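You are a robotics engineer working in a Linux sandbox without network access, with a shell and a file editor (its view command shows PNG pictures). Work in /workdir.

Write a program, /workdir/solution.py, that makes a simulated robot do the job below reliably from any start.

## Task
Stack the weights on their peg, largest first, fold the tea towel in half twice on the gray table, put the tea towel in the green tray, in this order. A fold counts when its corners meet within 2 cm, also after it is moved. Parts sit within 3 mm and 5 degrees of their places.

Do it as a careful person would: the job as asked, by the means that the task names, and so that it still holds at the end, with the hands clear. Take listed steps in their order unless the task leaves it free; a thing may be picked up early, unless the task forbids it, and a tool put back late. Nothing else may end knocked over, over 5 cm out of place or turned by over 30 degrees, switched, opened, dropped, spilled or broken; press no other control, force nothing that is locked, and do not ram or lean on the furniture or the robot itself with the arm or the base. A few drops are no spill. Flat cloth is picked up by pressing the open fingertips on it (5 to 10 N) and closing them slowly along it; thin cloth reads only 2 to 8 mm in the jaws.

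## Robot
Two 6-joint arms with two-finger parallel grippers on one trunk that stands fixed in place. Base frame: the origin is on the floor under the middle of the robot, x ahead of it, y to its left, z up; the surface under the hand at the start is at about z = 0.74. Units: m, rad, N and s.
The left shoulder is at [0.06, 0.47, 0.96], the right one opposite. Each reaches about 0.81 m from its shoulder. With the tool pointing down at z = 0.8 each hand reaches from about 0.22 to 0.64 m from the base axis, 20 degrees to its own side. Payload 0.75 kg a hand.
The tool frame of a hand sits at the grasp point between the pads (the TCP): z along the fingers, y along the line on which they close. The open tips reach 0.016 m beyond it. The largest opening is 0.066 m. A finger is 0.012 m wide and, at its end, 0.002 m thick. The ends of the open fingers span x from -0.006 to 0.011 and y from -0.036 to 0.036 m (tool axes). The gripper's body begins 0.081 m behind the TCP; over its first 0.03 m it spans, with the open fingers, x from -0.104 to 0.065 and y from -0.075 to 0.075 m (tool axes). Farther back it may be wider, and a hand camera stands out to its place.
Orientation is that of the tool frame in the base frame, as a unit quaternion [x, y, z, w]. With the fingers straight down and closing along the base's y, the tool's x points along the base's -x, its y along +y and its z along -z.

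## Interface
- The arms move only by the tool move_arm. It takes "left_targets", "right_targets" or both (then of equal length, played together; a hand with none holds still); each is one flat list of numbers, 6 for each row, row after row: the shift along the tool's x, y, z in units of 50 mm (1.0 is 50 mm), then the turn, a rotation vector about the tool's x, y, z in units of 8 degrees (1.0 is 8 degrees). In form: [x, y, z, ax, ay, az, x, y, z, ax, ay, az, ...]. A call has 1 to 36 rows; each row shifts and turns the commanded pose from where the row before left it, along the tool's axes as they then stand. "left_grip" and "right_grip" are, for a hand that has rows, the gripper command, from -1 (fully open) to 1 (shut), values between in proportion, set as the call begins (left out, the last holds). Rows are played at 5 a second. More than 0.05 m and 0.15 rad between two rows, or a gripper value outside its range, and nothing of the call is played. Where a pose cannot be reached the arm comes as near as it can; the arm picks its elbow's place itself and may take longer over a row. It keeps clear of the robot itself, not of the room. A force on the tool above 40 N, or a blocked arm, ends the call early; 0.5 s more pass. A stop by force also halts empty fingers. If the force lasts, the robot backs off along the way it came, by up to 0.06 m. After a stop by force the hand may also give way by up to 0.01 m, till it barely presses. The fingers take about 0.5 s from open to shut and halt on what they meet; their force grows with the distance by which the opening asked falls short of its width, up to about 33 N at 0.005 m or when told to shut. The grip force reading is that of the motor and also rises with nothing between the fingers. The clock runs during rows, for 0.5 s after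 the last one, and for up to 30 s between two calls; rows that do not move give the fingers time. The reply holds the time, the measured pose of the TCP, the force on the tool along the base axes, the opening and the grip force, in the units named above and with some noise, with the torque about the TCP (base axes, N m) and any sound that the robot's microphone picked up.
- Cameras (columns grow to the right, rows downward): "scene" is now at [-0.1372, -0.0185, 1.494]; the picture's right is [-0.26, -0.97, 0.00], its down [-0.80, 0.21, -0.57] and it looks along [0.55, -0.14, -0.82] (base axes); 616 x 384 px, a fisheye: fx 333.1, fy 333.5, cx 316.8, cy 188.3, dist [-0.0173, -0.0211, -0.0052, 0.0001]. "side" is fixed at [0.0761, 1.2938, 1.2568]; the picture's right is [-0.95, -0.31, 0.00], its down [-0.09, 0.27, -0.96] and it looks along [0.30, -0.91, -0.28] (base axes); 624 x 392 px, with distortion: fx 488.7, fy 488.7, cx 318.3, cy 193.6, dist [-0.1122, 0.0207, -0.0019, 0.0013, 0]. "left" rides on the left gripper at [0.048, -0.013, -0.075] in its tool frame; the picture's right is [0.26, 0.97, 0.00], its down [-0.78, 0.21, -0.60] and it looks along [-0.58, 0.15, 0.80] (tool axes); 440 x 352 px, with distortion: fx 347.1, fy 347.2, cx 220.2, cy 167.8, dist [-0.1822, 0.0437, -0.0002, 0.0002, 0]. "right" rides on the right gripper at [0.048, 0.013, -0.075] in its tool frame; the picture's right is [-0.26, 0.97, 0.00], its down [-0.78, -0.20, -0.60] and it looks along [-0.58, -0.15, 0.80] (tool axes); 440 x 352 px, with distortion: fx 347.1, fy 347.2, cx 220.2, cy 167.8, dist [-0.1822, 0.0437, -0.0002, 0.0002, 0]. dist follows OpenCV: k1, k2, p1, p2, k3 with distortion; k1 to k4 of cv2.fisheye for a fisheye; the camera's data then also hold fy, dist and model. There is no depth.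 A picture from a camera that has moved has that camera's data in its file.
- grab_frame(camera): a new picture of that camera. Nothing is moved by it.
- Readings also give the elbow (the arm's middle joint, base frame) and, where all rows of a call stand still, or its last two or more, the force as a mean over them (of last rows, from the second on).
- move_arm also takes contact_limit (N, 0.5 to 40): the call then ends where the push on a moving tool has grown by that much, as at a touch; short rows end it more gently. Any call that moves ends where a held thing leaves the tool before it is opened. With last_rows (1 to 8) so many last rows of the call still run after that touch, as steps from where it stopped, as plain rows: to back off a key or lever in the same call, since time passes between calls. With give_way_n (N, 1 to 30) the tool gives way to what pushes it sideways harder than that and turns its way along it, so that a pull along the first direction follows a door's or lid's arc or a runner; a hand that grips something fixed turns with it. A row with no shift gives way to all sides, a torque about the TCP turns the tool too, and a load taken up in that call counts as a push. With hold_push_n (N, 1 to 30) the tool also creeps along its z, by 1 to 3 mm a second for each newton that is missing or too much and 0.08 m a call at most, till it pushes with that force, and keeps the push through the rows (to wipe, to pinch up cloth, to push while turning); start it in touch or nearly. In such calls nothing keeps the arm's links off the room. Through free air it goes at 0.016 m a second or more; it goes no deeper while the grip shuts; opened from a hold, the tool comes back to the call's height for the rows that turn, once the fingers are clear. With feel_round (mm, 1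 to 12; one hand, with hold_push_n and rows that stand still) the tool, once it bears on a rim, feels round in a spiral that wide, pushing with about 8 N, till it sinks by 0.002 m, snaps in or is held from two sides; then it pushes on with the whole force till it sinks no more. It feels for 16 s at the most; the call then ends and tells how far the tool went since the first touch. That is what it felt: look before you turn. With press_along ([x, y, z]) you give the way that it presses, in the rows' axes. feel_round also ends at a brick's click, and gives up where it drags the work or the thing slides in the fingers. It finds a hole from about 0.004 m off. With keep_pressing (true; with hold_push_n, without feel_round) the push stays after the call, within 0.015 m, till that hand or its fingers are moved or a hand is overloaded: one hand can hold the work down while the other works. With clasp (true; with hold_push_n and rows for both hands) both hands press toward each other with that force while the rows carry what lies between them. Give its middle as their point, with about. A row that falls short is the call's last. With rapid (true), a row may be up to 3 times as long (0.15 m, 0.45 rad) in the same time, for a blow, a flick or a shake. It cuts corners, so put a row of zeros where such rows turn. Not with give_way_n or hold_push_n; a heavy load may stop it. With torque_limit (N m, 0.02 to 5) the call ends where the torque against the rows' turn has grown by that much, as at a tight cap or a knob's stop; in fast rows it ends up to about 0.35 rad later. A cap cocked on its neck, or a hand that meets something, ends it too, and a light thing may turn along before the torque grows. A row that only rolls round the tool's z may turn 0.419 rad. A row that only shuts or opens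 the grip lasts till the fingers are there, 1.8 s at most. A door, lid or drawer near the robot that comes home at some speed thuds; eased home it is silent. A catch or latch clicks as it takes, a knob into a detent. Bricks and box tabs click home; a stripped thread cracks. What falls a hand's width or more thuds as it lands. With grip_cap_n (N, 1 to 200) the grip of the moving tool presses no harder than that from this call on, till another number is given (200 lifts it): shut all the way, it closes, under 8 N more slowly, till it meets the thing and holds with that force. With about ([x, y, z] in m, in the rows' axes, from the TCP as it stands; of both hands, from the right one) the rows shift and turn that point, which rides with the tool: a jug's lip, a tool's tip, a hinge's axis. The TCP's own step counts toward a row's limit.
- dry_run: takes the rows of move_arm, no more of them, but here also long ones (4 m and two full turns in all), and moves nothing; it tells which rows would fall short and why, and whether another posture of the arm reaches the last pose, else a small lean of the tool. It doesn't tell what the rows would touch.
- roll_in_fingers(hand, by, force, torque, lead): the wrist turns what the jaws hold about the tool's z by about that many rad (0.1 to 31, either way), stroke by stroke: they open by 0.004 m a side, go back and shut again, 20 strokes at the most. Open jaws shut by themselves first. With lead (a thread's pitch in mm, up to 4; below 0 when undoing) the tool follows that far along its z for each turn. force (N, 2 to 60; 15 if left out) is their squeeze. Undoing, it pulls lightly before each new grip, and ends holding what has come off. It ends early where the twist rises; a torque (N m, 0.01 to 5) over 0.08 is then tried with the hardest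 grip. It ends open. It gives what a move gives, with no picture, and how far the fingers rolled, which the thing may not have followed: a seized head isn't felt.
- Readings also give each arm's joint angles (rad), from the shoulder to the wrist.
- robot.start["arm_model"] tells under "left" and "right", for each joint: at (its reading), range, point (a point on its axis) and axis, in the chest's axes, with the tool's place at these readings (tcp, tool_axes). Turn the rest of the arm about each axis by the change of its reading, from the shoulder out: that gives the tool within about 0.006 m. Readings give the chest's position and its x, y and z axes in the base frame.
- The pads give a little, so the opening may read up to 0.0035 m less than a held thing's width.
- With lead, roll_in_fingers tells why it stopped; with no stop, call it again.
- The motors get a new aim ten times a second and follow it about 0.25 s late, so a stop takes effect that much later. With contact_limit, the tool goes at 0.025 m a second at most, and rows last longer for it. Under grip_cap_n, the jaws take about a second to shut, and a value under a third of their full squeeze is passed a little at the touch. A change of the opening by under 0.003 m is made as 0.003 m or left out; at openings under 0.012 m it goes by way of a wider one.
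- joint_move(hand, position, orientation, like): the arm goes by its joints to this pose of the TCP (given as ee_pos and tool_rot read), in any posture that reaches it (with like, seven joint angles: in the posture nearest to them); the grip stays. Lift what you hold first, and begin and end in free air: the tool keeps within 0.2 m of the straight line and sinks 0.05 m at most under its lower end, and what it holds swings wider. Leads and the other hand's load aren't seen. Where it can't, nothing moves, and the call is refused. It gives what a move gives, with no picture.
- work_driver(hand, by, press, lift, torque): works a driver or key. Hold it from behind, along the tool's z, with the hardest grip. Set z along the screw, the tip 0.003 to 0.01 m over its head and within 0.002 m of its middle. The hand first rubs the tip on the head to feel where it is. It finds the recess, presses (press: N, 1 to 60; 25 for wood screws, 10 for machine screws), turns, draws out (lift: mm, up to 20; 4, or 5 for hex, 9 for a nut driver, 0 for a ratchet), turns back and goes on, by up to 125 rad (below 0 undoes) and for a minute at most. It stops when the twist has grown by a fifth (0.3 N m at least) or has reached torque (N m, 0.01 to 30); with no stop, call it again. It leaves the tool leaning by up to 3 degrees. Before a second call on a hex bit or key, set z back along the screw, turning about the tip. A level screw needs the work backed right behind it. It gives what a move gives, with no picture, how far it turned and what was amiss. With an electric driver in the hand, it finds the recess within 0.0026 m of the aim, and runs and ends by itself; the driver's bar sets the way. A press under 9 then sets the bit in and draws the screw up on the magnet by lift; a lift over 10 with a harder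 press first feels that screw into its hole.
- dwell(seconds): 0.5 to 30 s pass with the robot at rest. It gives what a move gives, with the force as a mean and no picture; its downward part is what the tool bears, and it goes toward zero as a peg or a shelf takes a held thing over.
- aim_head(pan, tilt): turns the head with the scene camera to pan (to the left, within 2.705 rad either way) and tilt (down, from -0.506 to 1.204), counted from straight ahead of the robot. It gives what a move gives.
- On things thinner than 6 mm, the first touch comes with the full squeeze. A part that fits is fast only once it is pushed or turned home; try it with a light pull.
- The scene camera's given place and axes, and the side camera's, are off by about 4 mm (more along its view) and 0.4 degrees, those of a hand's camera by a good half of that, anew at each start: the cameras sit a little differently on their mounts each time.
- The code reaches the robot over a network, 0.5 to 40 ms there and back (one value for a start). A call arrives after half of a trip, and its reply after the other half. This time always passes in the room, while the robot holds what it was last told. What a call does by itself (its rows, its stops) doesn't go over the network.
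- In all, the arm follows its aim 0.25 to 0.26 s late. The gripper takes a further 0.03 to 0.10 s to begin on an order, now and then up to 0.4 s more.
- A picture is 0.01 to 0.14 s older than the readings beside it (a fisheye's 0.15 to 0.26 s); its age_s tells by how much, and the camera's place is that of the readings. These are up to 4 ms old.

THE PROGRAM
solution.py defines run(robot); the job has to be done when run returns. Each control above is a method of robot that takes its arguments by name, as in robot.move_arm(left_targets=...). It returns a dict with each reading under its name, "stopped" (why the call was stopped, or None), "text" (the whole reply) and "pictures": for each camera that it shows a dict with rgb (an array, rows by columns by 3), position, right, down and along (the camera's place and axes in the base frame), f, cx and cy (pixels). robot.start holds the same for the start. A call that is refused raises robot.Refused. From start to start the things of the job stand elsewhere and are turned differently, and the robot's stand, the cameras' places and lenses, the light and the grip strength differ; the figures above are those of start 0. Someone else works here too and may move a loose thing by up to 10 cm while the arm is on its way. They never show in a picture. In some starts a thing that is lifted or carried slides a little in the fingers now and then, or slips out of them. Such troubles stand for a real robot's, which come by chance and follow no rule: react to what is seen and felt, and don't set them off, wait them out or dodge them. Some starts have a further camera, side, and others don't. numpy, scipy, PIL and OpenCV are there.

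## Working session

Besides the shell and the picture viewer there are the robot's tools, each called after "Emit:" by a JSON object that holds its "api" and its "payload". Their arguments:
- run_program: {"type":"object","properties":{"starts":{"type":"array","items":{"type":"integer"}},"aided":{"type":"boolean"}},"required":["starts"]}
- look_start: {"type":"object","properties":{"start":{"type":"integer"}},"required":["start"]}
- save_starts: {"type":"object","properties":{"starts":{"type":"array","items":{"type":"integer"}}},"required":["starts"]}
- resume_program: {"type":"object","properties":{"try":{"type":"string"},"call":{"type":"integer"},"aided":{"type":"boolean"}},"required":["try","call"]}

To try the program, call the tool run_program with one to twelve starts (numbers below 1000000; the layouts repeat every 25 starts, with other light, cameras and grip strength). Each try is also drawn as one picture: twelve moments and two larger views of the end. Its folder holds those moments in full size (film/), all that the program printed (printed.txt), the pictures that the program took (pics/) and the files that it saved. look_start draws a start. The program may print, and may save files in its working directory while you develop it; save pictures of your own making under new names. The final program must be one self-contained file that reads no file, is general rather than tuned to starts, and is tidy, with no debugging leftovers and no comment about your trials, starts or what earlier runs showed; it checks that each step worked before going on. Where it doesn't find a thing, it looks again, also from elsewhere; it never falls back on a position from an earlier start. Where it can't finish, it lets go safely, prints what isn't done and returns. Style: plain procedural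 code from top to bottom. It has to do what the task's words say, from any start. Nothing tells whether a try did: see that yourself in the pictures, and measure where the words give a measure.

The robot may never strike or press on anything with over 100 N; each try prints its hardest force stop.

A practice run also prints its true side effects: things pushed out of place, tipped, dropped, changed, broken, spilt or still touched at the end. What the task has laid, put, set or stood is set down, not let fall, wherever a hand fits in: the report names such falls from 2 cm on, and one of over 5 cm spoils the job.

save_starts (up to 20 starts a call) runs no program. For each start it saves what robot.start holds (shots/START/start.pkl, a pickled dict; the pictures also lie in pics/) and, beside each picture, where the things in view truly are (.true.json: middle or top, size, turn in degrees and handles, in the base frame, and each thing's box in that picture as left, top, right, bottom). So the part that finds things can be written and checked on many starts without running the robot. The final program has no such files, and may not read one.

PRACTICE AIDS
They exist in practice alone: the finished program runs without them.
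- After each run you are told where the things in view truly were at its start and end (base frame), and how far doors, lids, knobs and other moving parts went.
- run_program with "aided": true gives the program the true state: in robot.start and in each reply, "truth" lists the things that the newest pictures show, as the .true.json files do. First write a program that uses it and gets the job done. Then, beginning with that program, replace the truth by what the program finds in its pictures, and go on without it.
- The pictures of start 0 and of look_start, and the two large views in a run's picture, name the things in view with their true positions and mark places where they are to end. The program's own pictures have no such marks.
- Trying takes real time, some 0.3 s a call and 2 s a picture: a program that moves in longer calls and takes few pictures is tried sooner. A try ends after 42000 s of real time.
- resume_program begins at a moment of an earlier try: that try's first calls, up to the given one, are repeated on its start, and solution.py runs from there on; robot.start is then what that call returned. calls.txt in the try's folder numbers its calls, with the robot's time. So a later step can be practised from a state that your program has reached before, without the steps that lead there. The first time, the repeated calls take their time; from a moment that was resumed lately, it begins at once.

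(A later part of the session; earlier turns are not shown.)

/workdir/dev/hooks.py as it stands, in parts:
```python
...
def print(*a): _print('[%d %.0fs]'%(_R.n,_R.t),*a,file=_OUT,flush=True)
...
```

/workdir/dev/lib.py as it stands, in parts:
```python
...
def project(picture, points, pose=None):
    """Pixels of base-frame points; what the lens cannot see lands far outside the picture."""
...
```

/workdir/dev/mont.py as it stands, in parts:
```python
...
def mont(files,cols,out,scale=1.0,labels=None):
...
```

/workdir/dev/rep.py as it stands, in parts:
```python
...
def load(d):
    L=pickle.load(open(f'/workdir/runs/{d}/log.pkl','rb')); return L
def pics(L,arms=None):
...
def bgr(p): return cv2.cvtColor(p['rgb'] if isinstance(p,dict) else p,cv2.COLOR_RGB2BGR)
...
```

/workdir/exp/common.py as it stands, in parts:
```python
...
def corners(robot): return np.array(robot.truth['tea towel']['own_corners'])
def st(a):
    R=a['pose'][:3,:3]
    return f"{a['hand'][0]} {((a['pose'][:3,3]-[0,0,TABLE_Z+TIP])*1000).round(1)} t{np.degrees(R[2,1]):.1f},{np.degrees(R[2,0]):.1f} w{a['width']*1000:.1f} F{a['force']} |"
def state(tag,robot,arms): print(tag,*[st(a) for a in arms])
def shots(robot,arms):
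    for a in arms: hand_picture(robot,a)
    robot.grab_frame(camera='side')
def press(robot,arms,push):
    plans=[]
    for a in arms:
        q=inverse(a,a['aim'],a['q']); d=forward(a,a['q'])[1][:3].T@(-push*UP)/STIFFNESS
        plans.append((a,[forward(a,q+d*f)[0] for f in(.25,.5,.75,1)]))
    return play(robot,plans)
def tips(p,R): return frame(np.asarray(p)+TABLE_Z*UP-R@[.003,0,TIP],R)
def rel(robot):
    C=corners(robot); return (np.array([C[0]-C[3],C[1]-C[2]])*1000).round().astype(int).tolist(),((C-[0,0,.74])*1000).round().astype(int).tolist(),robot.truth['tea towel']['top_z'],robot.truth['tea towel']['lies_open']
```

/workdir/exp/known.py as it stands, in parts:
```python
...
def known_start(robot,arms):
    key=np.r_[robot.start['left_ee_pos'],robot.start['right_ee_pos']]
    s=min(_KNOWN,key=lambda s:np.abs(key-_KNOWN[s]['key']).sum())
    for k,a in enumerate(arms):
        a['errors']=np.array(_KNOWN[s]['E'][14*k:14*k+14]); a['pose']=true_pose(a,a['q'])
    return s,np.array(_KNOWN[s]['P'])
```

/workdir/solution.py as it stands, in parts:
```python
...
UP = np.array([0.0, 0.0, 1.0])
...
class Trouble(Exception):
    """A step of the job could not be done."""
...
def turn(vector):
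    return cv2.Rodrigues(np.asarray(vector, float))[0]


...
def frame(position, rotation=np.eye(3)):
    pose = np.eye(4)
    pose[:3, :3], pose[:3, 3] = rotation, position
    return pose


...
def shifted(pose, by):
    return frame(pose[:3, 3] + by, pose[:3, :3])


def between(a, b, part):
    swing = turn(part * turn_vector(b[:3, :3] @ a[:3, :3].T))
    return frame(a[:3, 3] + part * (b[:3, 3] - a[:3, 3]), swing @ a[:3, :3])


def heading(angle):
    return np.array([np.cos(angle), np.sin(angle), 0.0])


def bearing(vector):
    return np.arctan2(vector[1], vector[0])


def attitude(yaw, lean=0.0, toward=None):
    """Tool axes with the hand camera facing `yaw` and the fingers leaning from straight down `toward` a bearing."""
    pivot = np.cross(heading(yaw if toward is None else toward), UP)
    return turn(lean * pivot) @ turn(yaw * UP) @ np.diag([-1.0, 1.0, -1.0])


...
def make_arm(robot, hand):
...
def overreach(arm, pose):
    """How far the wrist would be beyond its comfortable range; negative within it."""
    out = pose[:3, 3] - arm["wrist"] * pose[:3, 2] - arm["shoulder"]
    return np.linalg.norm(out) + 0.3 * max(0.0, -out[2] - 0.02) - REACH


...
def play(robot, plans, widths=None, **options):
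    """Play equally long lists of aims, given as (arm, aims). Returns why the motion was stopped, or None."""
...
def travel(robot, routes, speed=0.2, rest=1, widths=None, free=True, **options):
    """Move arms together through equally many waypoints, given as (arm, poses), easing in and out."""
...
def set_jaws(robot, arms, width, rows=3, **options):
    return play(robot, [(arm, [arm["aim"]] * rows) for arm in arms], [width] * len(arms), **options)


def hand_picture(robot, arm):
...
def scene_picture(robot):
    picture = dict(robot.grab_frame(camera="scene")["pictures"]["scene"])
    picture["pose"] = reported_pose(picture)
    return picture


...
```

```bash
cd /workdir && for f in exp/common.py exp/known.py exp/cloth4.py exp/cloth5.py dev/build.py dev/hooks.py dev/rep.py dev/cfit.py dev/mont.py; do echo "=== $f"; cut -c1-400 $f; done
```

```text
=== exp/common.py
STIFFNESS=np.array([43,265,227,78,37,10.])
def corners(robot): return np.array(robot.truth['tea towel']['own_corners'])
def st(a):
    R=a['pose'][:3,:3]
    return f"{a['hand'][0]} {((a['pose'][:3,3]-[0,0,TABLE_Z+TIP])*1000).round(1)} t{np.degrees(R[2,1]):.1f},{np.degrees(R[2,0]):.1f} w{a['width']*1000:.1f} F{a['force']} |"
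def state(tag,robot,arms): print(tag,*[st(a) for a in arms])
def shots(robot,arms):
    for a in arms: hand_picture(robot,a)
    robot.grab_frame(camera='side')
def press(robot,arms,push):
    plans=[]
    for a in arms:
        q=inverse(a,a['aim'],a['q']); d=forward(a,a['q'])[1][:3].T@(-push*UP)/STIFFNESS
        plans.append((a,[forward(a,q+d*f)[0] for f in(.25,.5,.75,1)]))
    return play(robot,plans)
def tips(p,R): return frame(np.asarray(p)+TABLE_Z*UP-R@[.003,0,TIP],R)
def rel(robot):
    C=corners(robot); return (np.array([C[0]-C[3],C[1]-C[2]])*1000).round().astype(int).tolist(),((C-[0,0,.74])*1000).round().astype(int).tolist(),robot.truth['tea towel']['top_z'],robot.truth['tea towel']['lies_open']
=== exp/known.py
_KNOWN={0: {'key': [0.38, 0.279, 1.092, 0.352, -0.037, 1.0], 'E': [0.027349, 0.004524, -0.006002, -0.062846, -0.01574, -0.037786, 0.000901, 0.001426, -0.000503, -0.002894, -0.002077, 0.002957, -0.000794, 0.0018, 0.010831, -0.006377, 0.004519, -0.03049, -0.013961, -0.024183, -0.00029, 0.00071, 0.004414, -0.002507, -0.003034, -0.002378, 0.002814, 0.000428], 'P': [[-0.000509, -0.768621, 0.639704, -0.
def known_start(robot,arms):
    key=np.r_[robot.start['left_ee_pos'],robot.start['right_ee_pos']]
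    s=min(_KNOWN,key=lambda s:np.abs(key-_KNOWN[s]['key']).sum())
    for k,a in enumerate(arms):
        a['errors']=np.array(_KNOWN[s]['E'][14*k:14*k+14]); a['pose']=true_pose(a,a['q'])
    return s,np.array(_KNOWN[s]['P'])
=== exp/cloth4.py
def run(robot):
    arms=[make_arm(robot,h) for h in('left','right')]
    s,SP=known_start(robot,arms)
    robot.aim_head(pan=0.0,tilt=0.88)
    C0=corners(robot)
    w={0:.032,10:.032,9:.036,2:.04,7:.063,24:.048}[s]
    RS=[attitude(-np.pi/2),attitude(np.pi/2)]
    P=[(C0[0]+C0[3])/2*[1,1,0]-[0,.032,0],(C0[1]+C0[2])/2*[1,1,0]+[0,.032,0]]
    A=arms
    def mv(offs,**k): return travel(robot,[(a,[tips(p+o,R) for o in offs]) for a,p,R in zip(A,P,RS)],**k)
    def look(tag): shots(robot,arms); scene_picture(robot); print(tag,rel(robot))
    def pinch(h):
        mv([UP*.1],widths=[w,w]); mv([UP*(h+.003)],speed=.08)
        press(robot,A,12); state('press',robot,A); [hand_picture(robot,a) for a in A]
        set_jaws(robot,A,0,rows=1,grip_cap_n=30); state('shut ',robot,A); [hand_picture(robot,a) for a in A]
    pinch(.001)
    if min(a['width'] for a in A)<.001: return
    mv([[0,0,.19]],speed=.1); look('up')
    for p in P: p[0]=.30
    mv([[-.02,0,.19],[0,0,.16],[.04,0,.135],[.16,0,.025],[.18,0,.008]],speed=.1); state('down',robot,A); look('down')
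    set_jaws(robot,A,.066,rows=1); mv([UP*.08],speed=.1); look('fold1')
    C=corners(robot); m=C.mean(0)*[1,1,0]+[.078,0,0]
    k=int(m[1]<0); A=[arms[k]]; P=[m]; RS=[attitude(0)]; o=arms[1-k]; sd=(1,-1)[1-k]
    go(robot,o,frame([.27,m[1]+sd*.28,TABLE_Z+.17],attitude(-sd*1.1,.6)))
    pinch(.003)
    if min(a['width'] for a in A)<.001: return
    mv([[0,0,.12]],speed=.1); look('half')
    mv([[0,0,.25]],speed=.1); look('up')
    P=[m+[0,.13,0]]
    mv([[0,0,.25],[0,-.02,.225],[0,-.06,.195],[0,-.15,.11]],speed=.1); look('half')
    if k==0: RS=[attitude(0,.3,-1.2)]
    mv([[0,-.235,.028],[0,-.255,.012]],speed=.1); state('down',robot,A); look('down')
    set_jaws(robot,A,.066,rows=1); mv([UP*.08,[-.08,.1,.2]],speed=.1); look('fold2')
=== exp/cloth5.py
def run(robot):
    arms=[make_arm(robot,h) for h in('left','right')]
    s,SP=known_start(robot,arms)
    robot.aim_head(pan=0.0,tilt=0.88)
    C0=corners(robot)
    RS=[attitude(-np.pi/2),attitude(np.pi/2)]
    P=[(C0[0]+C0[3])/2*[1,1,0]-[0,.032,0],(C0[1]+C0[2])/2*[1,1,0]+[0,.032,0]]
    A=arms
    def mv(offs,**k): return travel(robot,[(a,[tips(p+o,R) for o in offs]) for a,p,R in zip(A,P,RS)],**k)
    def look(tag): shots(robot,arms); scene_picture(robot); print(tag,rel(robot))
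    w=.046
    mv([UP*.1],widths=[w,w]); mv([UP*.004],speed=.08)
    press(robot,A,12); state('press',robot,A); [hand_picture(robot,a) for a in A]
    set_jaws(robot,A,0,rows=1,grip_cap_n=30); state('shut ',robot,A); [hand_picture(robot,a) for a in A]
    if min(a['width'] for a in A)<.001: return
    mv([[0,0,.19]],speed=.1)
    for p in P: p[0]=.30
    mv([[-.02,0,.19],[0,0,.16],[.04,0,.135],[.16,0,.025],[.18,0,.008]],speed=.1)
    set_jaws(robot,A,.066,rows=1); mv([UP*.05],speed=.1); look('fold1')
    # nudge
    C=corners(robot); P=[C[0]*[1,1,0]+[.032,-.047,0],C[1]*[1,1,0]+[.032,.032,0]]
    mv([UP*.03,UP*.004],widths=[0,0],speed=.1); press(robot,A,5); state('nudge',robot,A)
    play(robot,[(a,[shifted(a['aim'],[0,-.004*k,0]) for k in(1,2,3,4,4)]) for a in A]); state('nudge',robot,A)
    mv([[0,-.012,.05]],widths=[.066]*2); look('nudged')
    C=corners(robot); inset,across={0:(.032,.079),10:(.047,.079),9:(.032,.047),2:(.047,.047),7:(.036,.063),24:(.036,.079)}[s]
    yend=min(C[:,1].mean()+.02,.0)
    go(robot,arms[0],frame([.21,yend+.02,TABLE_Z+.085],attitude(0,.45)))
    w=inset+.012; ye=max(C[1,1],C[2,1])
    A=[arms[1]]; a=A[0]; RS=[attitude(0)]; P=[np.array([C[1:3,0].mean()+across,ye+inset,0])]
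    w+=abs(C[1,1]-C[2,1]); w=min(w,.066)
    mv([[0,-w/2,.06]],widths=[w]); mv([[0,-w/2,.004]],speed=.08); press(robot,A,11); state('press',robot,A); hand_picture(robot,a)
    n=int((w-.014)/.008)+1; d=(w-.014)/n
    for k in range(n): play(robot,[(a,[shifted(a['aim'],[0,d/2,0])])],[w-d*(k+1)],grip_cap_n=200)
    hand_picture(robot,a)
    play(robot,[(a,[shifted(a['aim'],[0,.005,0])]*2)],[0]); state('shut ',robot,A); look('shut2')
    C=corners(robot); L=.443-inset; yl=yend+inset
    mv([[0,0,.05]],speed=.1); P[0][1]=yl-.25
    mv([[0,0,.17]],speed=.12); look('up')
    C=corners(robot); P=[np.array([C[[0,3],0].mean()+across,C[[0,3],1].mean()-inset,0])]
    mv([[0,-.16,.165],[0,-.07,.085]],speed=.12); look('half')
    mv([[0,-.015,.03],[0,0,.012]],speed=.1); state('down',robot,A); look('down')
    set_jaws(robot,A,.066,rows=1); look('open'); mv([UP*.08,[-.05,0,.15]],speed=.1); look('fold2')
=== dev/build.py
import sys,glob,os
os.chdir('/workdir')
parts=[open(f).read().strip('\n') for f in sorted(glob.glob('src/*.py'))]
lib='\n\n\n'.join(parts)+'\n'
open('dev/lib.py','w').write(lib+'\ndef note(*a,**k): pass\n')
if len(sys.argv)>1 and sys.argv[1]=='final':
    lib='\n'.join(l for l in lib.split('\n') if not l.rstrip().endswith('#D'))
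    open('solution.py','w').write(lib)
elif len(sys.argv)>1:
    extra=''.join('\n\n'+open(f).read() for f in sys.argv[1:] if f!='dev')
    open('solution.py','w').write(lib+extra+'\n\n'+open('dev/hooks.py').read())
=== dev/hooks.py
# ---- dev hooks
import pickle as _pk, traceback as _tb, time as _time
_LOG=[]
_OUT=open('out.txt','w'); _print=print
def print(*a): _print('[%d %.0fs]'%(_R.n,_R.t),*a,file=_OUT,flush=True)
def note(tag,**kw):
    import copy
    _LOG.append(('note',tag,copy.deepcopy(kw)))
class _Rob:
    def __init__(s,r): s._r=r; s.start=r.start; s.Refused=r.Refused; s.n=0; s.t=0; s.truth={t['name']:t for t in r.start.get('truth',[])}
    def __getattr__(s,n):
        def f(**kw):
            r=getattr(s._r,n)(**kw); s.n+=1; s.last=r
            s.t=r.get('time_s',s.t)
            s.truth.update({t['name']:t for t in r.get('truth',[])})
            _LOG.append((n,kw,r))
            if r.get('stopped'): print('   [call %d stopped: %s]'%(s.n,r['stopped']))
            for k in r:
                if 'sound' in k or 'heard' in k or 'reach' in k: print('   [call %d %s: %s]'%(s.n,k,r[k]))
            return r
        return f
_run=run
def run(robot):
    global _R
    np.set_printoptions(suppress=True,linewidth=200,precision=4)
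    _LOG.append(('start',{},robot.start)); t0=_time.time(); _R=_Rob(robot)
    try: _run(_R)
    except Exception: print(_tb.format_exc()); _print(_tb.format_exc()[-400:])
    _pk.dump(_LOG,open('log.pkl','wb'))
    print('real %.0f s, cpu %.0f s'%(_time.time()-t0,_time.process_time()))
=== dev/rep.py
import sys,pickle,types,glob
sys.path.insert(0,'/workdir/dev')
from lib import *
import lib
from mont import mont
np.set_printoptions(suppress=True,linewidth=200,precision=4)
def load(d):
    L=pickle.load(open(f'/workdir/runs/{d}/log.pkl','rb')); return L
def pics(L,arms=None):
    rob=types.SimpleNamespace(start=L[0][2])
    arms=arms or [make_arm(rob,h) for h in('left','right')]
    out=[];T={t['name']:t for t in L[0][2].get('truth',[])};c=0
    for n,kw,r in L[1:]:
        if n=='note': continue
        c+=1
        T={**T,**{t['name']:t for t in r.get('truth',[])}}
        if 'left_ee_pos' in r: last=r
        if n=='grab_frame':
            rob.grab_frame=lambda camera:r
            if kw['camera'] in('scene','side'):
                p=dict(r['pictures'][kw['camera']]); p['pose']=reported_pose(p); p['hand']=kw['camera']
            else:
                a=arms[kw['camera']=='right']; take_reading(a,last); p=hand_picture(rob,a)
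            p['T']=T; p['call']=c; out.append(p)
    return arms,out
def bgr(p): return cv2.cvtColor(p['rgb'] if isinstance(p,dict) else p,cv2.COLOR_RGB2BGR)
def dots(im,px,col=(0,255,0),s=1,r=12):
    for a in np.reshape(px,(-1,2)):
        if np.abs(a).max()<2000: cv2.circle(im,tuple((((a+.5)*s-.5)*16).astype(int)),r,col,-1,cv2.LINE_AA,4)
=== dev/cfit.py
from geo import *
from scipy.optimize import least_squares
def lab(p):
    L=cv2.cvtColor(cv2.GaussianBlur(p['rgb'].astype(np.float32)/255,(0,0),0.7),cv2.COLOR_RGB2Lab)
    dark=((L[...,0]<22)&(np.hypot(L[...,1],L[...,2])<7)).astype(np.uint8)
    dark=cv2.morphologyEx(dark,cv2.MORPH_OPEN,np.ones((3,3)))
    n,l,st,_=cv2.connectedComponentsWithStats(dark)
    m=np.isin(l,[i for i in range(1,n) if st[i,4]>3000])
    return L*np.float32([0.7,1,1]),cv2.dilate(m.astype(np.uint8),np.ones((9,9)))>0
def arcs(c,n,eye,r,z,a0,a1,k):
    u=eye-c; u=u-n*(u@n); u/=np.linalg.norm(u); v=np.cross(n,u)
    t=np.radians(np.linspace(a0,a1,k))[:,None]
    return c+n*z+r*(np.cos(t)*u+np.sin(t)*v), -np.sin(t)*u+np.cos(t)*v
def sides(c,n,eye,r,z0,z1,k):
    u=eye-c; u=u-n*(u@n); d=np.linalg.norm(u); u/=d; v=np.cross(n,u)
    co=min(r/d,.99); si=np.sqrt(1-co*co); z=np.linspace(z0,z1,k)[:,None]
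    P=np.vstack([c+n*z+r*(co*u+s*si*v) for s in(-1,1)])
    return P,np.tile(n,(2*k,1))
def search(L,mask,px,nr,W):
    s=np.arange(-W-1,W+1.01,0.5)
    g=(px[:,None]+nr[:,None]*s[None,:,None]).astype(np.float32)
    tg=(nr[:,::-1]*[1,-1]).astype(np.float32)[:,None]
    pr=sum(cv2.remap(L,(g+tg*k)[...,0],(g+tg*k)[...,1],cv2.INTER_LINEAR,borderMode=cv2.BORDER_REPLICATE) for k in(-1,0,1))/3
    d=np.linalg.norm(pr[:,2:]-pr[:,:-2],axis=2); s=s[1:-1]
    pk=(d[:,1:-1]>=d[:,2:])&(d[:,1:-1]>d[:,:-2])
    sc=np.where(pk,np.sqrt(d[:,1:-1])*np.exp(-0.5*(s[1:-1]/W)**2),0)
    i=sc.argmax(1)+1; k=np.arange(len(px))
    a,b,c=d[k,i-1],d[k,i],d[k,i+1]
    off=s[i]+0.25*(a-c)/np.minimum(a-2*b+c,-1e-6)
    q=px+nr*off[:,None]
    h,w=mask.shape
    ok=(sc.max(1)>0)&(b>1.0)&(q[:,0]>2)&(q[:,0]<w-3)&(q[:,1]>2)&(q[:,1]<h-3)
    ok[ok]&=~mask[q[ok,1].astype(int),q[ok,0].astype(int)]
    return q,ok
=== dev/mont.py
import sys,cv2,numpy as np
def mont(files,cols,out,scale=1.0,labels=None):
    ims=[cv2.imread(f) if isinstance(f,str) else f for f in files]
    ims=[cv2.resize(i,None,fx=scale,fy=scale,interpolation=cv2.INTER_AREA if scale<1 else cv2.INTER_CUBIC) for i in ims]
    h=max(i.shape[0] for i in ims); w=max(i.shape[1] for i in ims)
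    rows=(len(ims)+cols-1)//cols
    M=np.zeros((rows*h,cols*w,3),np.uint8)
    for k,i in enumerate(ims):
        r,c=divmod(k,cols); M[r*h:r*h+i.shape[0],c*w:c*w+i.shape[1]]=i
        if labels: cv2.putText(M,str(labels[k]),(c*w+3,r*h+14),0,0.45,(0,255,255),1)
    cv2.imwrite(out,M)
if __name__=='__main__':
    fs=sys.argv[4:]
    mont(fs,int(sys.argv[2]),sys.argv[1],float(sys.argv[3]),[f.split('/')[-1] if 'shots' not in f else f.split('/')[1] for f in fs])
```

```bash
cd /workdir && cat > dev/layouts.py <<'E'
import json,glob,numpy as np
def truth(s):
    T={}
    for f in glob.glob(f'/workdir/shots/{s}/pics/*.true.json'):
        d=json.load(open(f)); d=d if isinstance(d,list) else d.get('things',d)
        for t in d: T[t['name']]=t
    return T
if __name__=='__main__':
    T=truth(0)
    for k,v in T.items(): print(k,{a:b for a,b in v.items() if a!='box'})
E
python3 dev/layouts.py | cut -c1-600
```

```text
peg stand {'name': 'peg stand', 'centre': [0.592, 0.283, 0.795], 'size': [0.08, 0.08, 0.092], 'yaw': -162.0, 'tilt': 0, 'foot_top_z': [0.749, 0.841]}
blue pattern weight {'name': 'blue pattern weight', 'centre': [0.38, 0.424, 0.756], 'size': [0.058, 0.055, 0.014], 'yaw': 70.0, 'tilt': 0, 'foot_top_z': [0.749, 0.763]}
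orange pattern weight {'name': 'orange pattern weight', 'centre': [0.428, 0.293, 0.756], 'size': [0.051, 0.048, 0.014], 'yaw': 91.0, 'tilt': 0, 'foot_top_z': [0.749, 0.763]}
purple pattern weight {'name': 'purple pattern weight', 'centre': [0.285, 0.287, 0.754], 'size': [0.044, 0.042, 0.014], 'yaw': -162.0, 'tilt': 20, 'foot_top_z': [0.738, 0.769]}
yellow pattern weight {'name': 'yellow pattern weight', 'centre': [0.531, 0.411, 0.756], 'size': [0.037, 0.035, 0.014], 'yaw': -64.0, 'tilt': 0, 'foot_top_z': [0.749, 0.763]}
red pattern weight {'name': 'red pattern weight', 'centre': [0.619, 0.416, 0.747], 'size': [0.03, 0.029, 0.014], 'yaw': -62.0, 'tilt': 0, 'foot_top_z': [0.74, 0.754]}
tea towel {'name': 'tea towel', 'centre': [0.482, -0.017, 0.741], 'corners': [[0.321, 0.213, 0.741], [0.322, -0.23, 0.741], [0.637, -0.24, 0.742], [0.637, 0.203, 0.741]], 'top_z': 0.743, 'own_corners': [[0.321, 0.213, 0.741], [0.322, -0.23, 0.741], [0.637, -0.24, 0.742], [0.637, 0.203, 0.741]], 'lies_open': 1.0}
gray table {'name': 'gray table', 'top': [0.632, -0.18, 0.74], 'size': [1.26, 0.78], 'yaw': 90.0}
linen tray {'name': 'linen tray', 'top': [0.487, -0.432, 0.744], 'size': [0.264, 0.224], 'yaw': -101.0}
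weights board {'name': 'weights board', 'centre': [0.442, 0.338, 0.744], 'size': [0.19, 0.3, 0.009], 'yaw': 91.0, 'tilt': 0, 'foot_top_z': [0.74, 0.749]}
```

View /workdir/start0/pics/000_scene.png

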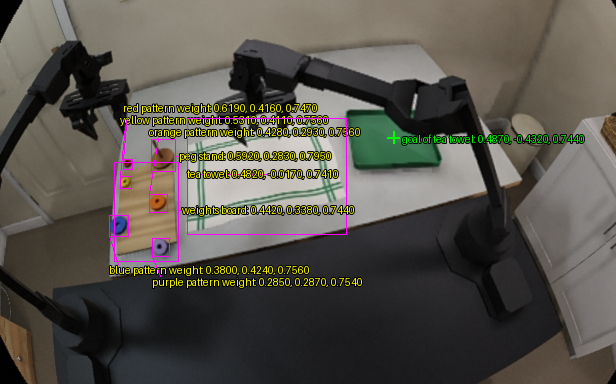

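```bash
cd /workdir && cat > dev/t_lay.py <<'E'
from layouts import *
for s in range(25):
    T=truth(s)
    if s+25<40: T={**truth(s+25),**T}
    C=np.array(T['tea towel']['own_corners']); tb=T['gray table']; tr=T.get('linen tray') or T.get('green tray'); st=T['peg stand']
    a=np.radians(tr['yaw']); u=np.array([np.cos(a),np.sin(a)]); v=np.array([-u[1],u[0]])
    K=np.array([np.array(tr['top'][:2])+i*.135*u+j*.115*v for i in(-1,1) for j in(-1,1)]); K=K[np.argsort(-K[:,1])[:2]]; K=K[np.argsort(K[:,0])]
    b=T.get('weights board')
    print(s,'edge %.3f'%(tb['top'][0]-.39),'towel x %.2f-%.2f y %+.2f..%+.2f cy %+.3f'%(C[:2,0].mean(),C[2:,0].mean(),C[1:3,1].mean(),C[[0,3],1].mean(),C[:,1].mean()),'yaw %.1f'%np.degrees(np.arctan2(C[1,0]-C[0,0],C[0,1]-C[1,1])),'stand',np.round(st['centre'][:2],2),st['tilt'],'tray',np.round(tr['top'][:2],2),int(tr['yaw']%180-90),K.round(2).tolist(),'board',b and np.round(b['centre'][:2],2))
E
cd dev && python3 t_lay.py
```

```text
0 edge 0.242 towel x 0.32-0.64 y -0.23..+0.21 cy -0.013 yaw 0.1 stand [0.59 0.28] 0 tray [ 0.49 -0.43] -11 [[0.4, -0.28], [0.63, -0.32]] board [0.44 0.34]
1 edge 0.242 towel x 0.31-0.63 y -0.17..+0.27 cy +0.050 yaw 0.3 stand [0.58 0.3 ] 0 tray [ 0.49 -0.33] -7 [[0.39, -0.19], [0.62, -0.21]] board [0.45 0.4 ]
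2 edge 0.292 towel x 0.40-0.71 y -0.24..+0.21 cy -0.015 yaw 0.1 stand [0.67 0.37] 11 tray [ 0.64 -0.42] -9 [[0.55, -0.27], [0.78, -0.31]] board [0.5  0.34]
3 edge 0.242 towel x 0.28-0.60 y -0.22..+0.22 cy -0.002 yaw 1.9 stand [0.63 0.34] 13 tray [ 0.57 -0.41] 12 [[0.43, -0.3], [0.65, -0.25]] board [0.47 0.34]
4 edge 0.242 towel x 0.32-0.64 y -0.29..+0.16 cy -0.065 yaw 0.6 stand [0.6  0.24] 0 tray [ 0.56 -0.48] 7 [[0.43, -0.36], [0.66, -0.33]] board [0.47 0.28]
5 edge 0.292 towel x 0.36-0.68 y -0.27..+0.17 cy -0.050 yaw 0.3 stand [0.64 0.27] 0 tray [ 0.6  -0.49] 6 [[0.47, -0.37], [0.7, -0.34]] board None
6 edge 0.242 towel x 0.31-0.63 y -0.17..+0.27 cy +0.051 yaw 0.4 stand [0.62 0.31] 10 tray [ 0.58 -0.36] -18 [[0.51, -0.19], [0.73, -0.26]] board [0.44 0.39]
7 edge 0.242 towel x 0.31-0.63 y -0.12..+0.32 cy +0.101 yaw 0.3 stand [0.61 0.4 ] 11 tray [ 0.49 -0.31] -19 [[0.43, -0.14], [0.65, -0.22]] board [0.45 0.44]
8 edge 0.242 towel x 0.31-0.63 y -0.17..+0.27 cy +0.050 yaw 0.3 stand [0.6  0.28] 8 tray [ 0.59 -0.37] 22 [[0.44, -0.29], [0.65, -0.21]] board [0.45 0.4 ]
9 edge 0.242 towel x 0.32-0.63 y -0.23..+0.21 cy -0.010 yaw 1.2 stand [0.32 0.41] 0 tray [ 0.59 -0.41] 24 [[0.43, -0.33], [0.64, -0.24]] board [0.45 0.34]
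10 edge 0.242 towel x 0.31-0.63 y -0.22..+0.22 cy +0.000 yaw 0.3 stand [0.62 0.24] 10 tray [ 0.61 -0.43] -12 [[0.53, -0.28], [0.75, -0.32]] board [0.45 0.34]
11 edge 0.192 towel x 0.26-0.58 y -0.17..+0.27 cy +0.051 yaw 0.4 stand [0.39 0.31] 0 tray [ 0.44 -0.37] 16 [[0.29, -0.27], [0.51, -0.21]] board [0.4 0.4]
12 edge 0.292 towel x 0.36-0.68 y -0.17..+0.27 cy +0.050 yaw 0.3 stand [0.65 0.34] 11 tray [ 0.62 -0.37] -13 [[0.53, -0.22], [0.76, -0.27]] board [0.48 0.39]
13 edge 0.192 towel x 0.26-0.58 y -0.32..+0.12 cy -0.099 yaw 0.4 stand [0.38 0.3 ] 0 tray [ 0.48 -0.54] 23 [[0.33, -0.46], [0.54, -0.37]] board [0.41 0.23]
14 edge 0.242 towel x 0.31-0.63 y -0.22..+0.22 cy +0.000 yaw 0.3 stand [0.63 0.26] 12 tray [ 0.61 -0.42] 25 [[0.44, -0.35], [0.65, -0.25]] board [0.47 0.35]
15 edge 0.192 towel x 0.26-0.58 y -0.22..+0.22 cy +0.000 yaw 0.3 stand [0.54 0.23] 9 tray [ 0.44 -0.4 ] -12 [[0.35, -0.25], [0.58, -0.3]] board [0.42 0.34]
16 edge 0.242 towel x 0.31-0.63 y -0.22..+0.22 cy +0.001 yaw 0.4 stand [0.62 0.34] 12 tray [ 0.6  -0.42] -3 [[0.49, -0.28], [0.72, -0.29]] board [0.45 0.34]
17 edge 0.242 towel x 0.34-0.66 y -0.23..+0.21 cy -0.012 yaw 1.2 stand [0.62 0.41] 10 tray [ 0.53 -0.41] -10 [[0.44, -0.26], [0.67, -0.3]] board [0.45 0.34]
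18 edge 0.242 towel x 0.31-0.63 y -0.22..+0.22 cy +0.001 yaw 0.4 stand [0.62 0.4 ] 12 tray [ 0.52 -0.4 ] 4 [[0.4, -0.27], [0.63, -0.26]] board [0.45 0.34]
19 edge 0.242 towel x 0.30-0.61 y -0.19..+0.26 cy +0.035 yaw 0.4 stand [0.6  0.33] 0 tray [ 0.51 -0.34] -2 [[0.4, -0.2], [0.63, -0.2]] board [0.47 0.39]
20 edge 0.242 towel x 0.34-0.66 y -0.22..+0.22 cy -0.001 yaw 1.7 stand [0.61 0.31] 12 tray [ 0.56 -0.44] -6 [[0.46, -0.3], [0.69, -0.32]] board [0.45 0.34]
21 edge 0.242 towel x 0.31-0.63 y -0.22..+0.22 cy +0.001 yaw 0.4 stand [0.59 0.29] 0 tray [ 0.51 -0.42] -3 [[0.4, -0.28], [0.63, -0.29]] board [0.46 0.34]
22 edge 0.292 towel x 0.36-0.68 y -0.17..+0.27 cy +0.050 yaw 0.3 stand [0.6  0.31] 0 tray [ 0.56 -0.39] -16 [[0.49, -0.23], [0.71, -0.29]] board [0.5 0.4]
23 edge 0.242 towel x 0.31-0.63 y -0.22..+0.22 cy +0.001 yaw 0.4 stand [0.55 0.24] 9 tray [ 0.56 -0.44] 25 [[0.4, -0.36], [0.61, -0.27]] board [0.45 0.34]
24 edge 0.242 towel x 0.31-0.62 y -0.34..+0.11 cy -0.117 yaw 0.1 stand [0.59 0.31] 0 tray [ 0.55 -0.55] 0 [[0.44, -0.42], [0.67, -0.42]] board [0.45 0.24]
```

```bash
cd /workdir && for s in 2 24; do echo == $s; cut -c1-230 runs/011_start$s/out.txt; done; echo; grep -h "shut" runs/012_start*/out.txt | cut -c1-200
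```

```text
== 2
[4 8s] press l [553.  171.1   2. ] t-0.4,0.4 w40.0 F[-2.7  0.6 13.2] | r [ 554.1 -203.5    1.8] t0.2,0.3 w40.3 F[-1.1 -1.3 11.8] |
[7 14s] shut  l [553.2 171.9   1.5] t-0.5,0.4 w2.6 F[ 2.7 -1.9 17.2] | r [ 553.3 -203.5    1.4] t0.5,0.2 w3.8 F[-1.3 -0.1 14. ] |
[14 17s] up ([[-5, 12, 3], [-3, 13, -1]], [[543, 215, 49], [557, -226, 44], [560, -239, 45], [548, 203, 46]], 0.943, 0.06)
[15 24s] down l [479.7 173.    8.6] t-0.0,-0.0 w2.2 F[-5.2  1.1  0.8] | r [ 476.6 -201.     8.8] t-0.1,-0.2 w1.9 F[-4.7 -1.6  2.2] |
[19 24s] down ([[-1, 14, 0], [-4, 12, 1]], [[341, 215, 1], [338, -228, 2], [342, -240, 1], [342, 201, 1]], 0.764, 0.51)
[25 29s] fold1 ([[-3, 14, 0], [-4, 12, 1]], [[340, 214, 1], [339, -228, 2], [343, -240, 1], [343, 200, 1]], 0.756, 0.54)
[29 39s] press r [421.3 -14.7   1.7] t-0.4,0.4 w40.0 F[-0.5 -1.7 15.5] |
[31 44s] shut  r [419.8 -12.6   1.5] t-0.2,0.4 w4.2 F[ 3.2  4.5 16. ] |
[37 46s] half ([[-25, -36, 0], [-19, 54, 2]], [[337, 132, 1], [371, -157, 3], [390, -211, 1], [362, 168, 1]], 0.868, 0.4)
[42 49s] up ([[-64, -61, 27], [-32, 6, 50]], [[371, -58, 28], [430, -71, 51], [462, -77, 1], [435, 3, 1]], 1.003, 0.13)
[47 54s] half ([[-87, -33, 1], [-58, 23, 3]], [[325, -9, 2], [383, -34, 4], [441, -57, 1], [412, 24, 1]], 0.861, 0.16)
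[48 56s] down r [ 421.3 -139.7   12.3] t-0.0,0.2 w2.2 F[ 4.1  4.1 -1.1] |
[52 56s] down ([[-98, -7, -1], [-53, 21, 0]], [[326, 2, 1], [390, -50, 1], [443, -71, 1], [424, 9, 2]], 0.806, 0.2)
[58 63s] fold2 ([[-100, -16, 1], [-52, 26, 4]], [[325, 2, 2], [395, -33, 5], [447, -59, 1], [425, 18, 1]], 0.797, 0.2)
[58 63s] real 257 s, cpu 2 s
== 24
[4 9s] press l [461.7  70.7   2. ] t-0.1,0.3 w48.0 F[ 3.1 -3.2 12.9] | r [ 460.6 -303.9    0.3] t0.5,0.3 w48.3 F[3.1 0.6 8.9] |
[7 14s] shut  l [460.6  70.2   1.8] t-0.1,0.3 w3.7 F[ 4.3 -4.2 16.8] | r [ 460.4 -304.1    0.1] t0.7,0.2 w2.5 F[ 2.   0.8 13. ] |
[14 17s] up ([[-3, 12, 2], [-8, 13, 0]], [[465, 111, 46], [462, -330, 48], [470, -343, 48], [468, 99, 44]], 0.945, 0.08)
[15 23s] down l [478.8  69.    9.3] t-0.2,-0.4 w2.7 F[-6.6  4.9  0.4] | r [ 479.  -301.1    9. ] t0.0,-0.2 w2.2 F[-3.9 -0.7  1. ] |
[19 23s] down ([[0, 12, 0], [-2, 13, 1]], [[340, 112, 1], [339, -330, 2], [341, -343, 1], [340, 100, 1]], 0.765, 0.51)
[25 28s] fold1 ([[-1, 12, 0], [-2, 13, 1]], [[339, 112, 1], [339, -330, 2], [341, -343, 1], [340, 100, 1]], 0.756, 0.53)
[29 37s] press r [ 418.7 -116.3    0.8] t-0.4,0.3 w48.0 F[ 2.3  1.6 14.7] |
[31 43s] shut  r [ 416.9 -115.1    0.8] t-0.4,0.3 w3.7 F[ 3.3  3.7 13.7] |
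[37 45s] half ([[-34, -54, 1], [-28, 72, 2]], [[331, 35, 2], [343, -262, 3], [371, -334, 1], [365, 89, 1]], 0.874, 0.43)
[42 47s] up ([[-102, -50, 29], [-35, 58, 38]], [[369, -110, 30], [401, -126, 39], [436, -184, 1], [471, -60, 1]], 1.002, 0.11)
[47 52s] half ([[-114, 26, -1], [-42, 92, 3]], [[343, 11, 1], [393, -27, 4], [435, -119, 1], [457, -15, 2]], 0.864, 0.18)
[48 54s] down r [ 420.1 -239.5   13.2] t0.1,-0.3 w2.0 F[1.1 0.7 0.9] |
[52 54s] down ([[-126, -5, 0], [-39, 78, 6]], [[344, -27, 1], [393, -48, 7], [432, -126, 1], [470, -22, 1]], 0.791, 0.25)
[58 61s] fold2 ([[-126, 5, 0], [-41, 83, 7]], [[344, -17, 1], [391, -43, 8], [432, -126, 1], [470, -22, 1]], 0.787, 0.25)
[58 61s] real 255 s, cpu 2 s

[7 14s] shut  l [477.5 173.6   2.4] t0.2,0.6 w4.8 F[ 1.6 -0.3 16.8] | r [ 479.6 -200.5    2.6] t0.0,-0.2 w1.9 F[ 2.5  1.5 14.4] |
[38 51s] shut  r [ 387.2 -212.6    3.1] t-0.2,0.4 w3.0 F[-2.8 -6.3 12.9] |
[42 51s] shut2 ([[-4, 13, 0], [-11, 18, 27]], [[323, 196, 1], [314, -235, 28], [325, -253, 1], [327, 183, 1]], 0.771, 0.5)
[7 15s] shut  l [463.1 188.9  -0.6] t-0.6,0.5 w5.2 F[-1.  -1.1 15.2] | r [ 466.9 -187.7    2.2] t0.4,-0.0 w3.4 F[ 0.8  0.9 13.8] |
[39 55s] shut  r [ 417.8 -185.7    5.3] t-0.6,0.4 w2.7 F[-3.5 -2.7  0.4] |
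[43 55s] shut2 ([[-2, 12, 0], [-13, 11, 10]], [[347, 209, 1], [359, -226, 11], [372, -237, 1], [349, 197, 1]], 0.773, 0.49)
[7 14s] shut  l [554.5 172.6   1.7] t-0.2,0.2 w6.4 F[ 2.6 -1.3 14.9] | r [ 555.  -203.4    1.7] t0.4,0.1 w7.7 F[-0.6 -1.  12.7] |
[39 56s] shut  r [ 409.1 -199.4   -0.5] t-0.7,1.2 w2.9 F[-2.9 -4.7 10.5] |
[43 56s] shut2 ([[-4, 26, 0], [-17, 0, 23]], [[340, 194, 1], [374, -220, 32], [391, -220, 9], [344, 168, 1]], 0.781, 0.48)
[7 14s] shut  l [460.7  70.6   1.8] t-0.1,0.5 w2.5 F[ 2.6 -1.8 13.7] | r [ 460.8 -302.8   -0. ] t0.2,0.3 w2.5 F[ 3.5  1.6 12.2] |
[38 52s] shut  r [ 403.2 -313.     0.4] t-0.6,0.8 w2.7 F[-2.8 -3.8 11.2] |
[42 52s] shut2 ([[-2, 12, 0], [-10, 16, 19]], [[338, 91, 1], [332, -336, 29], [342, -352, 10], [340, 79, 1]], 0.771, 0.49)
[7 14s] shut  l [463.8 289.2  -0.8] t-0.5,0.2 w1.9 F[ 2.   0.4 11.7] | r [468.1 -86.3   2. ] t0.1,0.0 w2.5 F[ 2.4  2.5 13.2] |
[39 55s] shut  r [383.  -96.8   2.2] t-0.4,0.8 w6.2 F[-1.9 -6.3 13.9] |
[43 55s] shut2 ([[-2, 14, 0], [-10, 18, 15]], [[344, 306, 1], [327, -110, 34], [337, -128, 19], [346, 292, 1]], 0.774, 0.5)
[7 14s] shut  l [466.4 178.4  -1.3] t-0.6,0.4 w2.8 F[ 4.  -3.1 13.1] | r [ 478.7 -192.4    3.8] t-0.0,-0.2 w8.0 F[-1.  -1.5 17.4] |
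[38 53s] shut  r [ 363.8 -200.5    7.1] t0.3,0.2 w2.8 F[-2.5 -1.9  0.4] |
[42 53s] shut2 ([[-2, 14, 0], [-8, 8, 28]], [[345, 203, 1], [316, -202, 35], [324, -210, 7], [347, 189, 1]], 0.775, 0.49)
```

```bash
cd /workdir && cat > dev/show.py <<'E'
import sys
from rep import *
# show.py run out cols scale [cams] [from call] [to call]
run,out,cols,scale=sys.argv[1:5]; cams=sys.argv[5].split(',') if len(sys.argv)>5 else None
a,b=(int(sys.argv[6]),int(sys.argv[7])) if len(sys.argv)>6 else (0,10**6)
ims=[];lb=[]
for r in run.split(','):
    arms,P=pics(load(r))
    for p in P:
        if (not cams or p['hand'] in cams) and a<=p['call']<=b:
            im=bgr(p)
            if p['hand']=='side':
                c=project(p,[[.42,-.05,.82]])[0].astype(int); im=cv2.resize(cv2.getRectSubPix(im,(220,176),(float(c[0]),float(c[1]))),(440,352),interpolation=cv2.INTER_CUBIC)
            if p['hand']=='scene':
                c=project(p,[[.45,-.1,.76]])[0].astype(int); im=cv2.resize(cv2.getRectSubPix(im,(300,240),(float(c[0]),float(c[1]))),(440,352),interpolation=cv2.INTER_CUBIC)
            ims.append(im); lb.append(f"{r.split('start')[1]} {p['hand']} {p['call']}")
print(len(ims)); mont(ims,int(cols),'/workdir/view/'+out+'.png',float(scale),lb)
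E
cd dev && python3 show.py 011_start2,011_start24 a 6 0.6 left,right,side 28 50
```

```text
26
```

View /workdir/view/a.png

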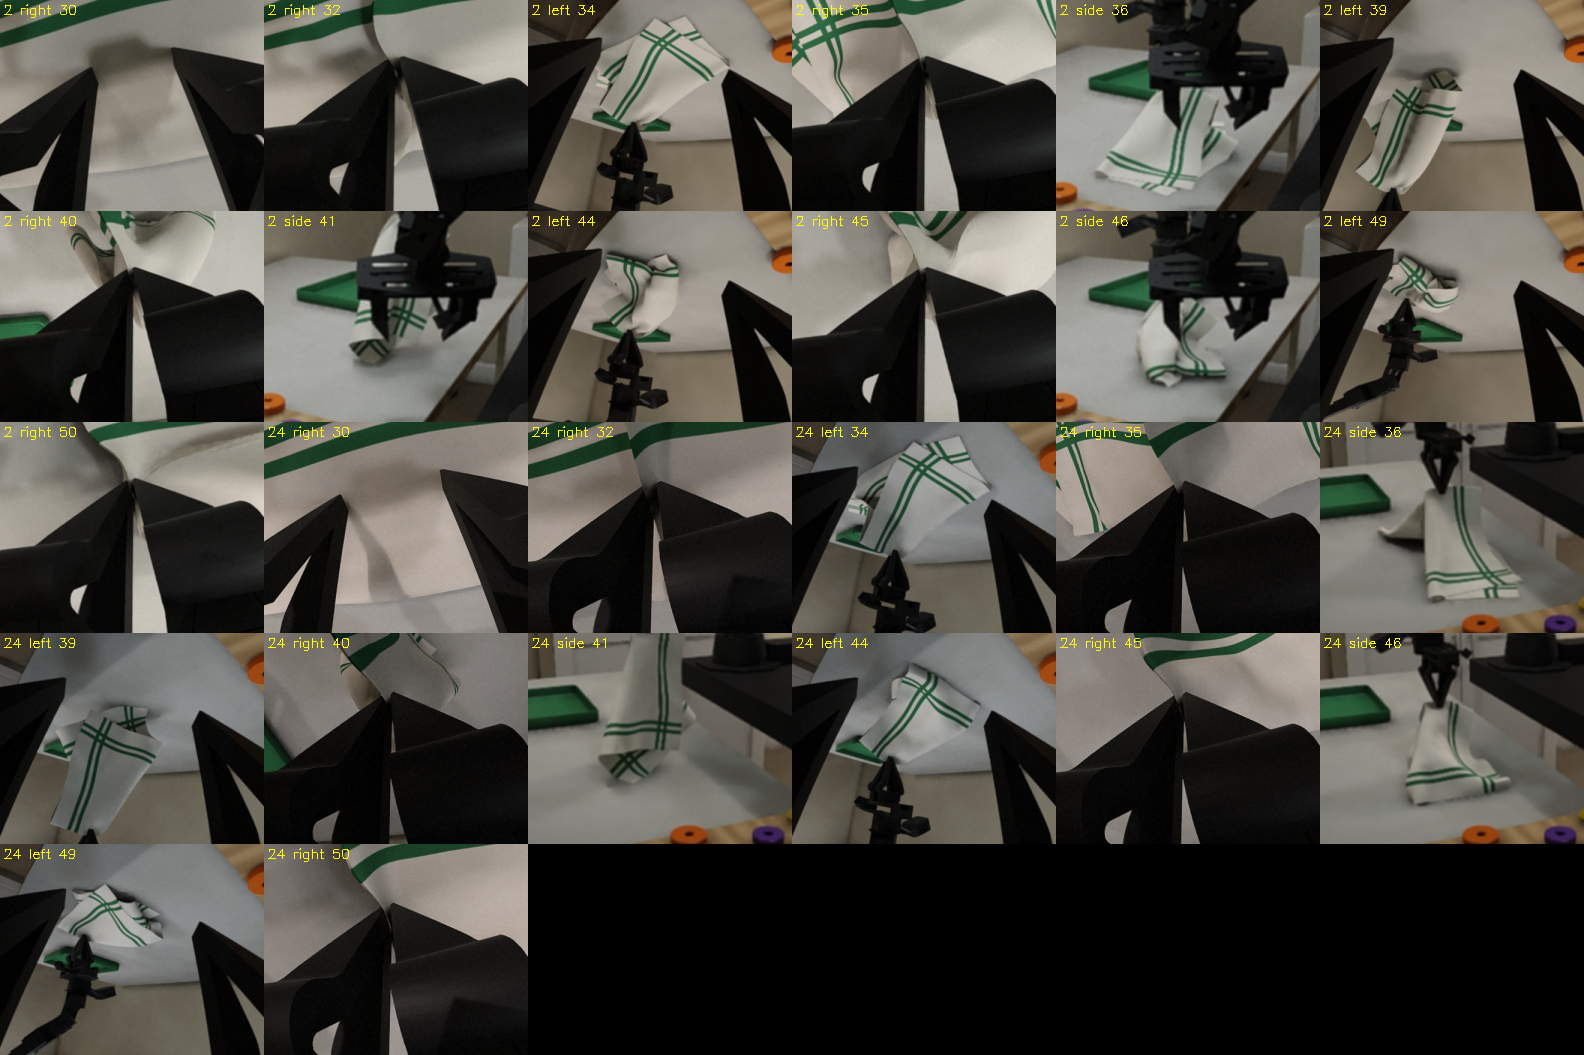

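```bash
cd /workdir
cat >> exp/common.py <<'E'
def hold(a,p,R,w,drift=(0,0,0)): return dict(a=a,p=np.array(p,float)*[1,1,0],R=R,w=w,drift=np.array(drift,float))
def mvh(robot,H,offs,**k): return travel(robot,[(h['a'],[tips(h['p']+o,h['R']) for o in offs]) for h in H],**k)
def touch(robot,H,push,h0=.004):
    mvh(robot,H,[UP*h0],speed=.08); A=[h['a'] for h in H]
    for k in range(3):
        press(robot,A,push if k==0 else .6*push); state('press',robot,A)
        A=[a for a in A if a['force'][2]<.5*push]
        if not A: break
def stepwise(robot,H,step=.008,last=.014):
    n=int((max(h['w'] for h in H)-last)/step)+1
    for k in range(n): play(robot,[(h['a'],[shifted(h['a']['aim'],h['drift']*(h['w']-last)/n/2)]) for h in H],[h['w']-(h['w']-last)*(k+1)/n for h in H],grip_cap_n=200)
    for h in H: hand_picture(robot,h['a'])
    play(robot,[(h['a'],[shifted(h['a']['aim'],h['drift']*.005)]*2) for h in H],[0]*len(H))
    for h in H: h['p']=h['p']+h['drift']*((h['w']-last)/2+.005)
    state('shut ',robot,[h['a'] for h in H])
def look(robot,arms,tag): shots(robot,arms); scene_picture(robot); print(tag,rel(robot),[round(a['width']*1000,1) for a in arms])
def fold1(robot,arms,w=.044,slow=False,cy=None,xn=None):
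    C=corners(robot); tb=robot.truth['gray table']; xn=xn or max(.27,tb['top'][0]-.39+.025)
    H=[hold(arms[0],(C[0]+C[3])/2-[0,.032,0],attitude(-np.pi/2),w),hold(arms[1],(C[1]+C[2])/2+[0,.032,0],attitude(np.pi/2),w)]
    mvh(robot,H,[UP*.1],widths=[w,w]); touch(robot,H,11)
    if slow: stepwise(robot,H)
    else: set_jaws(robot,arms,0,rows=1,grip_cap_n=30); state('shut ',robot,arms)
    if min(a['width'] for a in arms)<.001: raise Trouble('missed')
    mvh(robot,H,[[0,0,.19]],speed=.1)
    dy=0 if cy is None else cy-C[:,1].mean()
    for h in H: h['p'][0]=xn-.04; h['p'][1]+=dy
    mvh(robot,H,[[-.0,0,.19],[.01,0,.16],[.045,0,.135],[.16,0,.025],[.18,0,.008]],speed=.1)
    set_jaws(robot,arms,.066,rows=1); mvh(robot,H,[UP*.06],speed=.1); look(robot,arms,'fold1')
E
cat > exp/cloth6.py <<'E'
def run(robot):
    arms=[make_arm(robot,h) for h in('left','right')]
    s,SP=known_start(robot,arms)
    robot.aim_head(pan=0.0,tilt=0.88)
    cy=corners(robot)[:,1].mean(); cy=min(-.03,cy+.05)
    fold1(robot,arms,slow=s in(0,9,2,24),cy=cy)
    C=corners(robot); cy=C[:,1].mean(); xn=C[:,0].mean(); xf=xn+.152; X=np.array([1.,0,0])
    if s in(0,10,9,13):
        w,push={0:(.046,7),10:(.056,11),9:(.066,11),13:(.066,7)}[s]
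        H=[hold(arms[0],[xn+.022,cy,0],attitude(0,.6),w),hold(arms[1],[xf-.022,cy,0],attitude(0,.0),w)]
    else:
        w,push=.044,11; ln={2:(.55,.55),7:(.55,.55),24:(.7,.4),5:(.7,.4)}[s]
        H=[hold(arms[0],[xn+.009,cy,0],attitude(-np.pi/2,ln[0]),w+.002,X),hold(arms[1],[xf-.009,cy,0],attitude(np.pi/2,ln[1]),w+.002,-X)]
    travel(robot,[(h['a'],[tips(h['p']+[0,sd*.13,.06],h['R']),tips(h['p']+[0,0,.04],h['R'])]) for h,sd in zip(H,(1,-1))],widths=[h['w'] for h in H])
    touch(robot,H,push); shots(robot,arms); stepwise(robot,H); look(robot,arms,'shut')
    mvh(robot,H,[UP*.07],speed=.08); look(robot,arms,'half')
    if min(a['width'] for a in arms)<.001: return
    d=(H[1]['p'][0]-H[0]['p'][0])/2+.002; m=(H[0]['p']+H[1]['p'])/2
    def pair(c,ang,part):
        out=[]
        for h,sd in zip(H,(-1,1)):
            u=heading(-ang)*sd
            if s in(0,10,9,13): R=attitude(-ang,.55 if sd<0 else -.2*part)
            else: R=between(frame(m,turn(-ang*UP)@h['R']),frame(m,attitude(sd*np.pi/2-ang,.5,bearing(-u))),part)[:3,:3]
            out.append(tips(np.array(c)+u*d,R))
        return out
    def run_(ws,**k):
        ps=[pair(*w) for w in ws]; print('over',[[round(overreach(a,p[i])*1000) for p in ps] for i,a in enumerate(arms)])
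        return travel(robot,[(a,[p[i] for p in ps]) for i,a in enumerate(arms)],**k)
    A=np.pi/2
    run_([([.34,-.02,.15],0,.2),([.32,-.02,.245],0,.3)],speed=.1); look(robot,arms,'up')
    run_([([.32,-.02,.245],A*k/4,.3+.7*k/4) for k in(1,2,3,4)],speed=.1); look(robot,arms,'turned')
    x0=max(.29,xn)
    run_([([x0,-.02,.24],A,1),([x0,-.02,.22],A,1),([x0+.04,-.02,.19],A,1),([x0+.2,-.02,.035],A,1),([x0+.225,-.02,.012],A,1)],speed=.1); state('down',robot,arms); look(robot,arms,'down')
    set_jaws(robot,arms,.05,rows=1); travel(robot,[(a,[shifted(a['pose'],[0,sd*.03,.05]),shifted(a['pose'],[-.05,sd*.15,.12])]) for a,sd in zip(arms,(1,-1))],speed=.1); look(robot,arms,'fold2')
E
python3 dev/build.py exp/known.py exp/common.py exp/cloth6.py && python3 -c "import ast;ast.parse(open('solution.py').read())"
```

```text
(no output)
```

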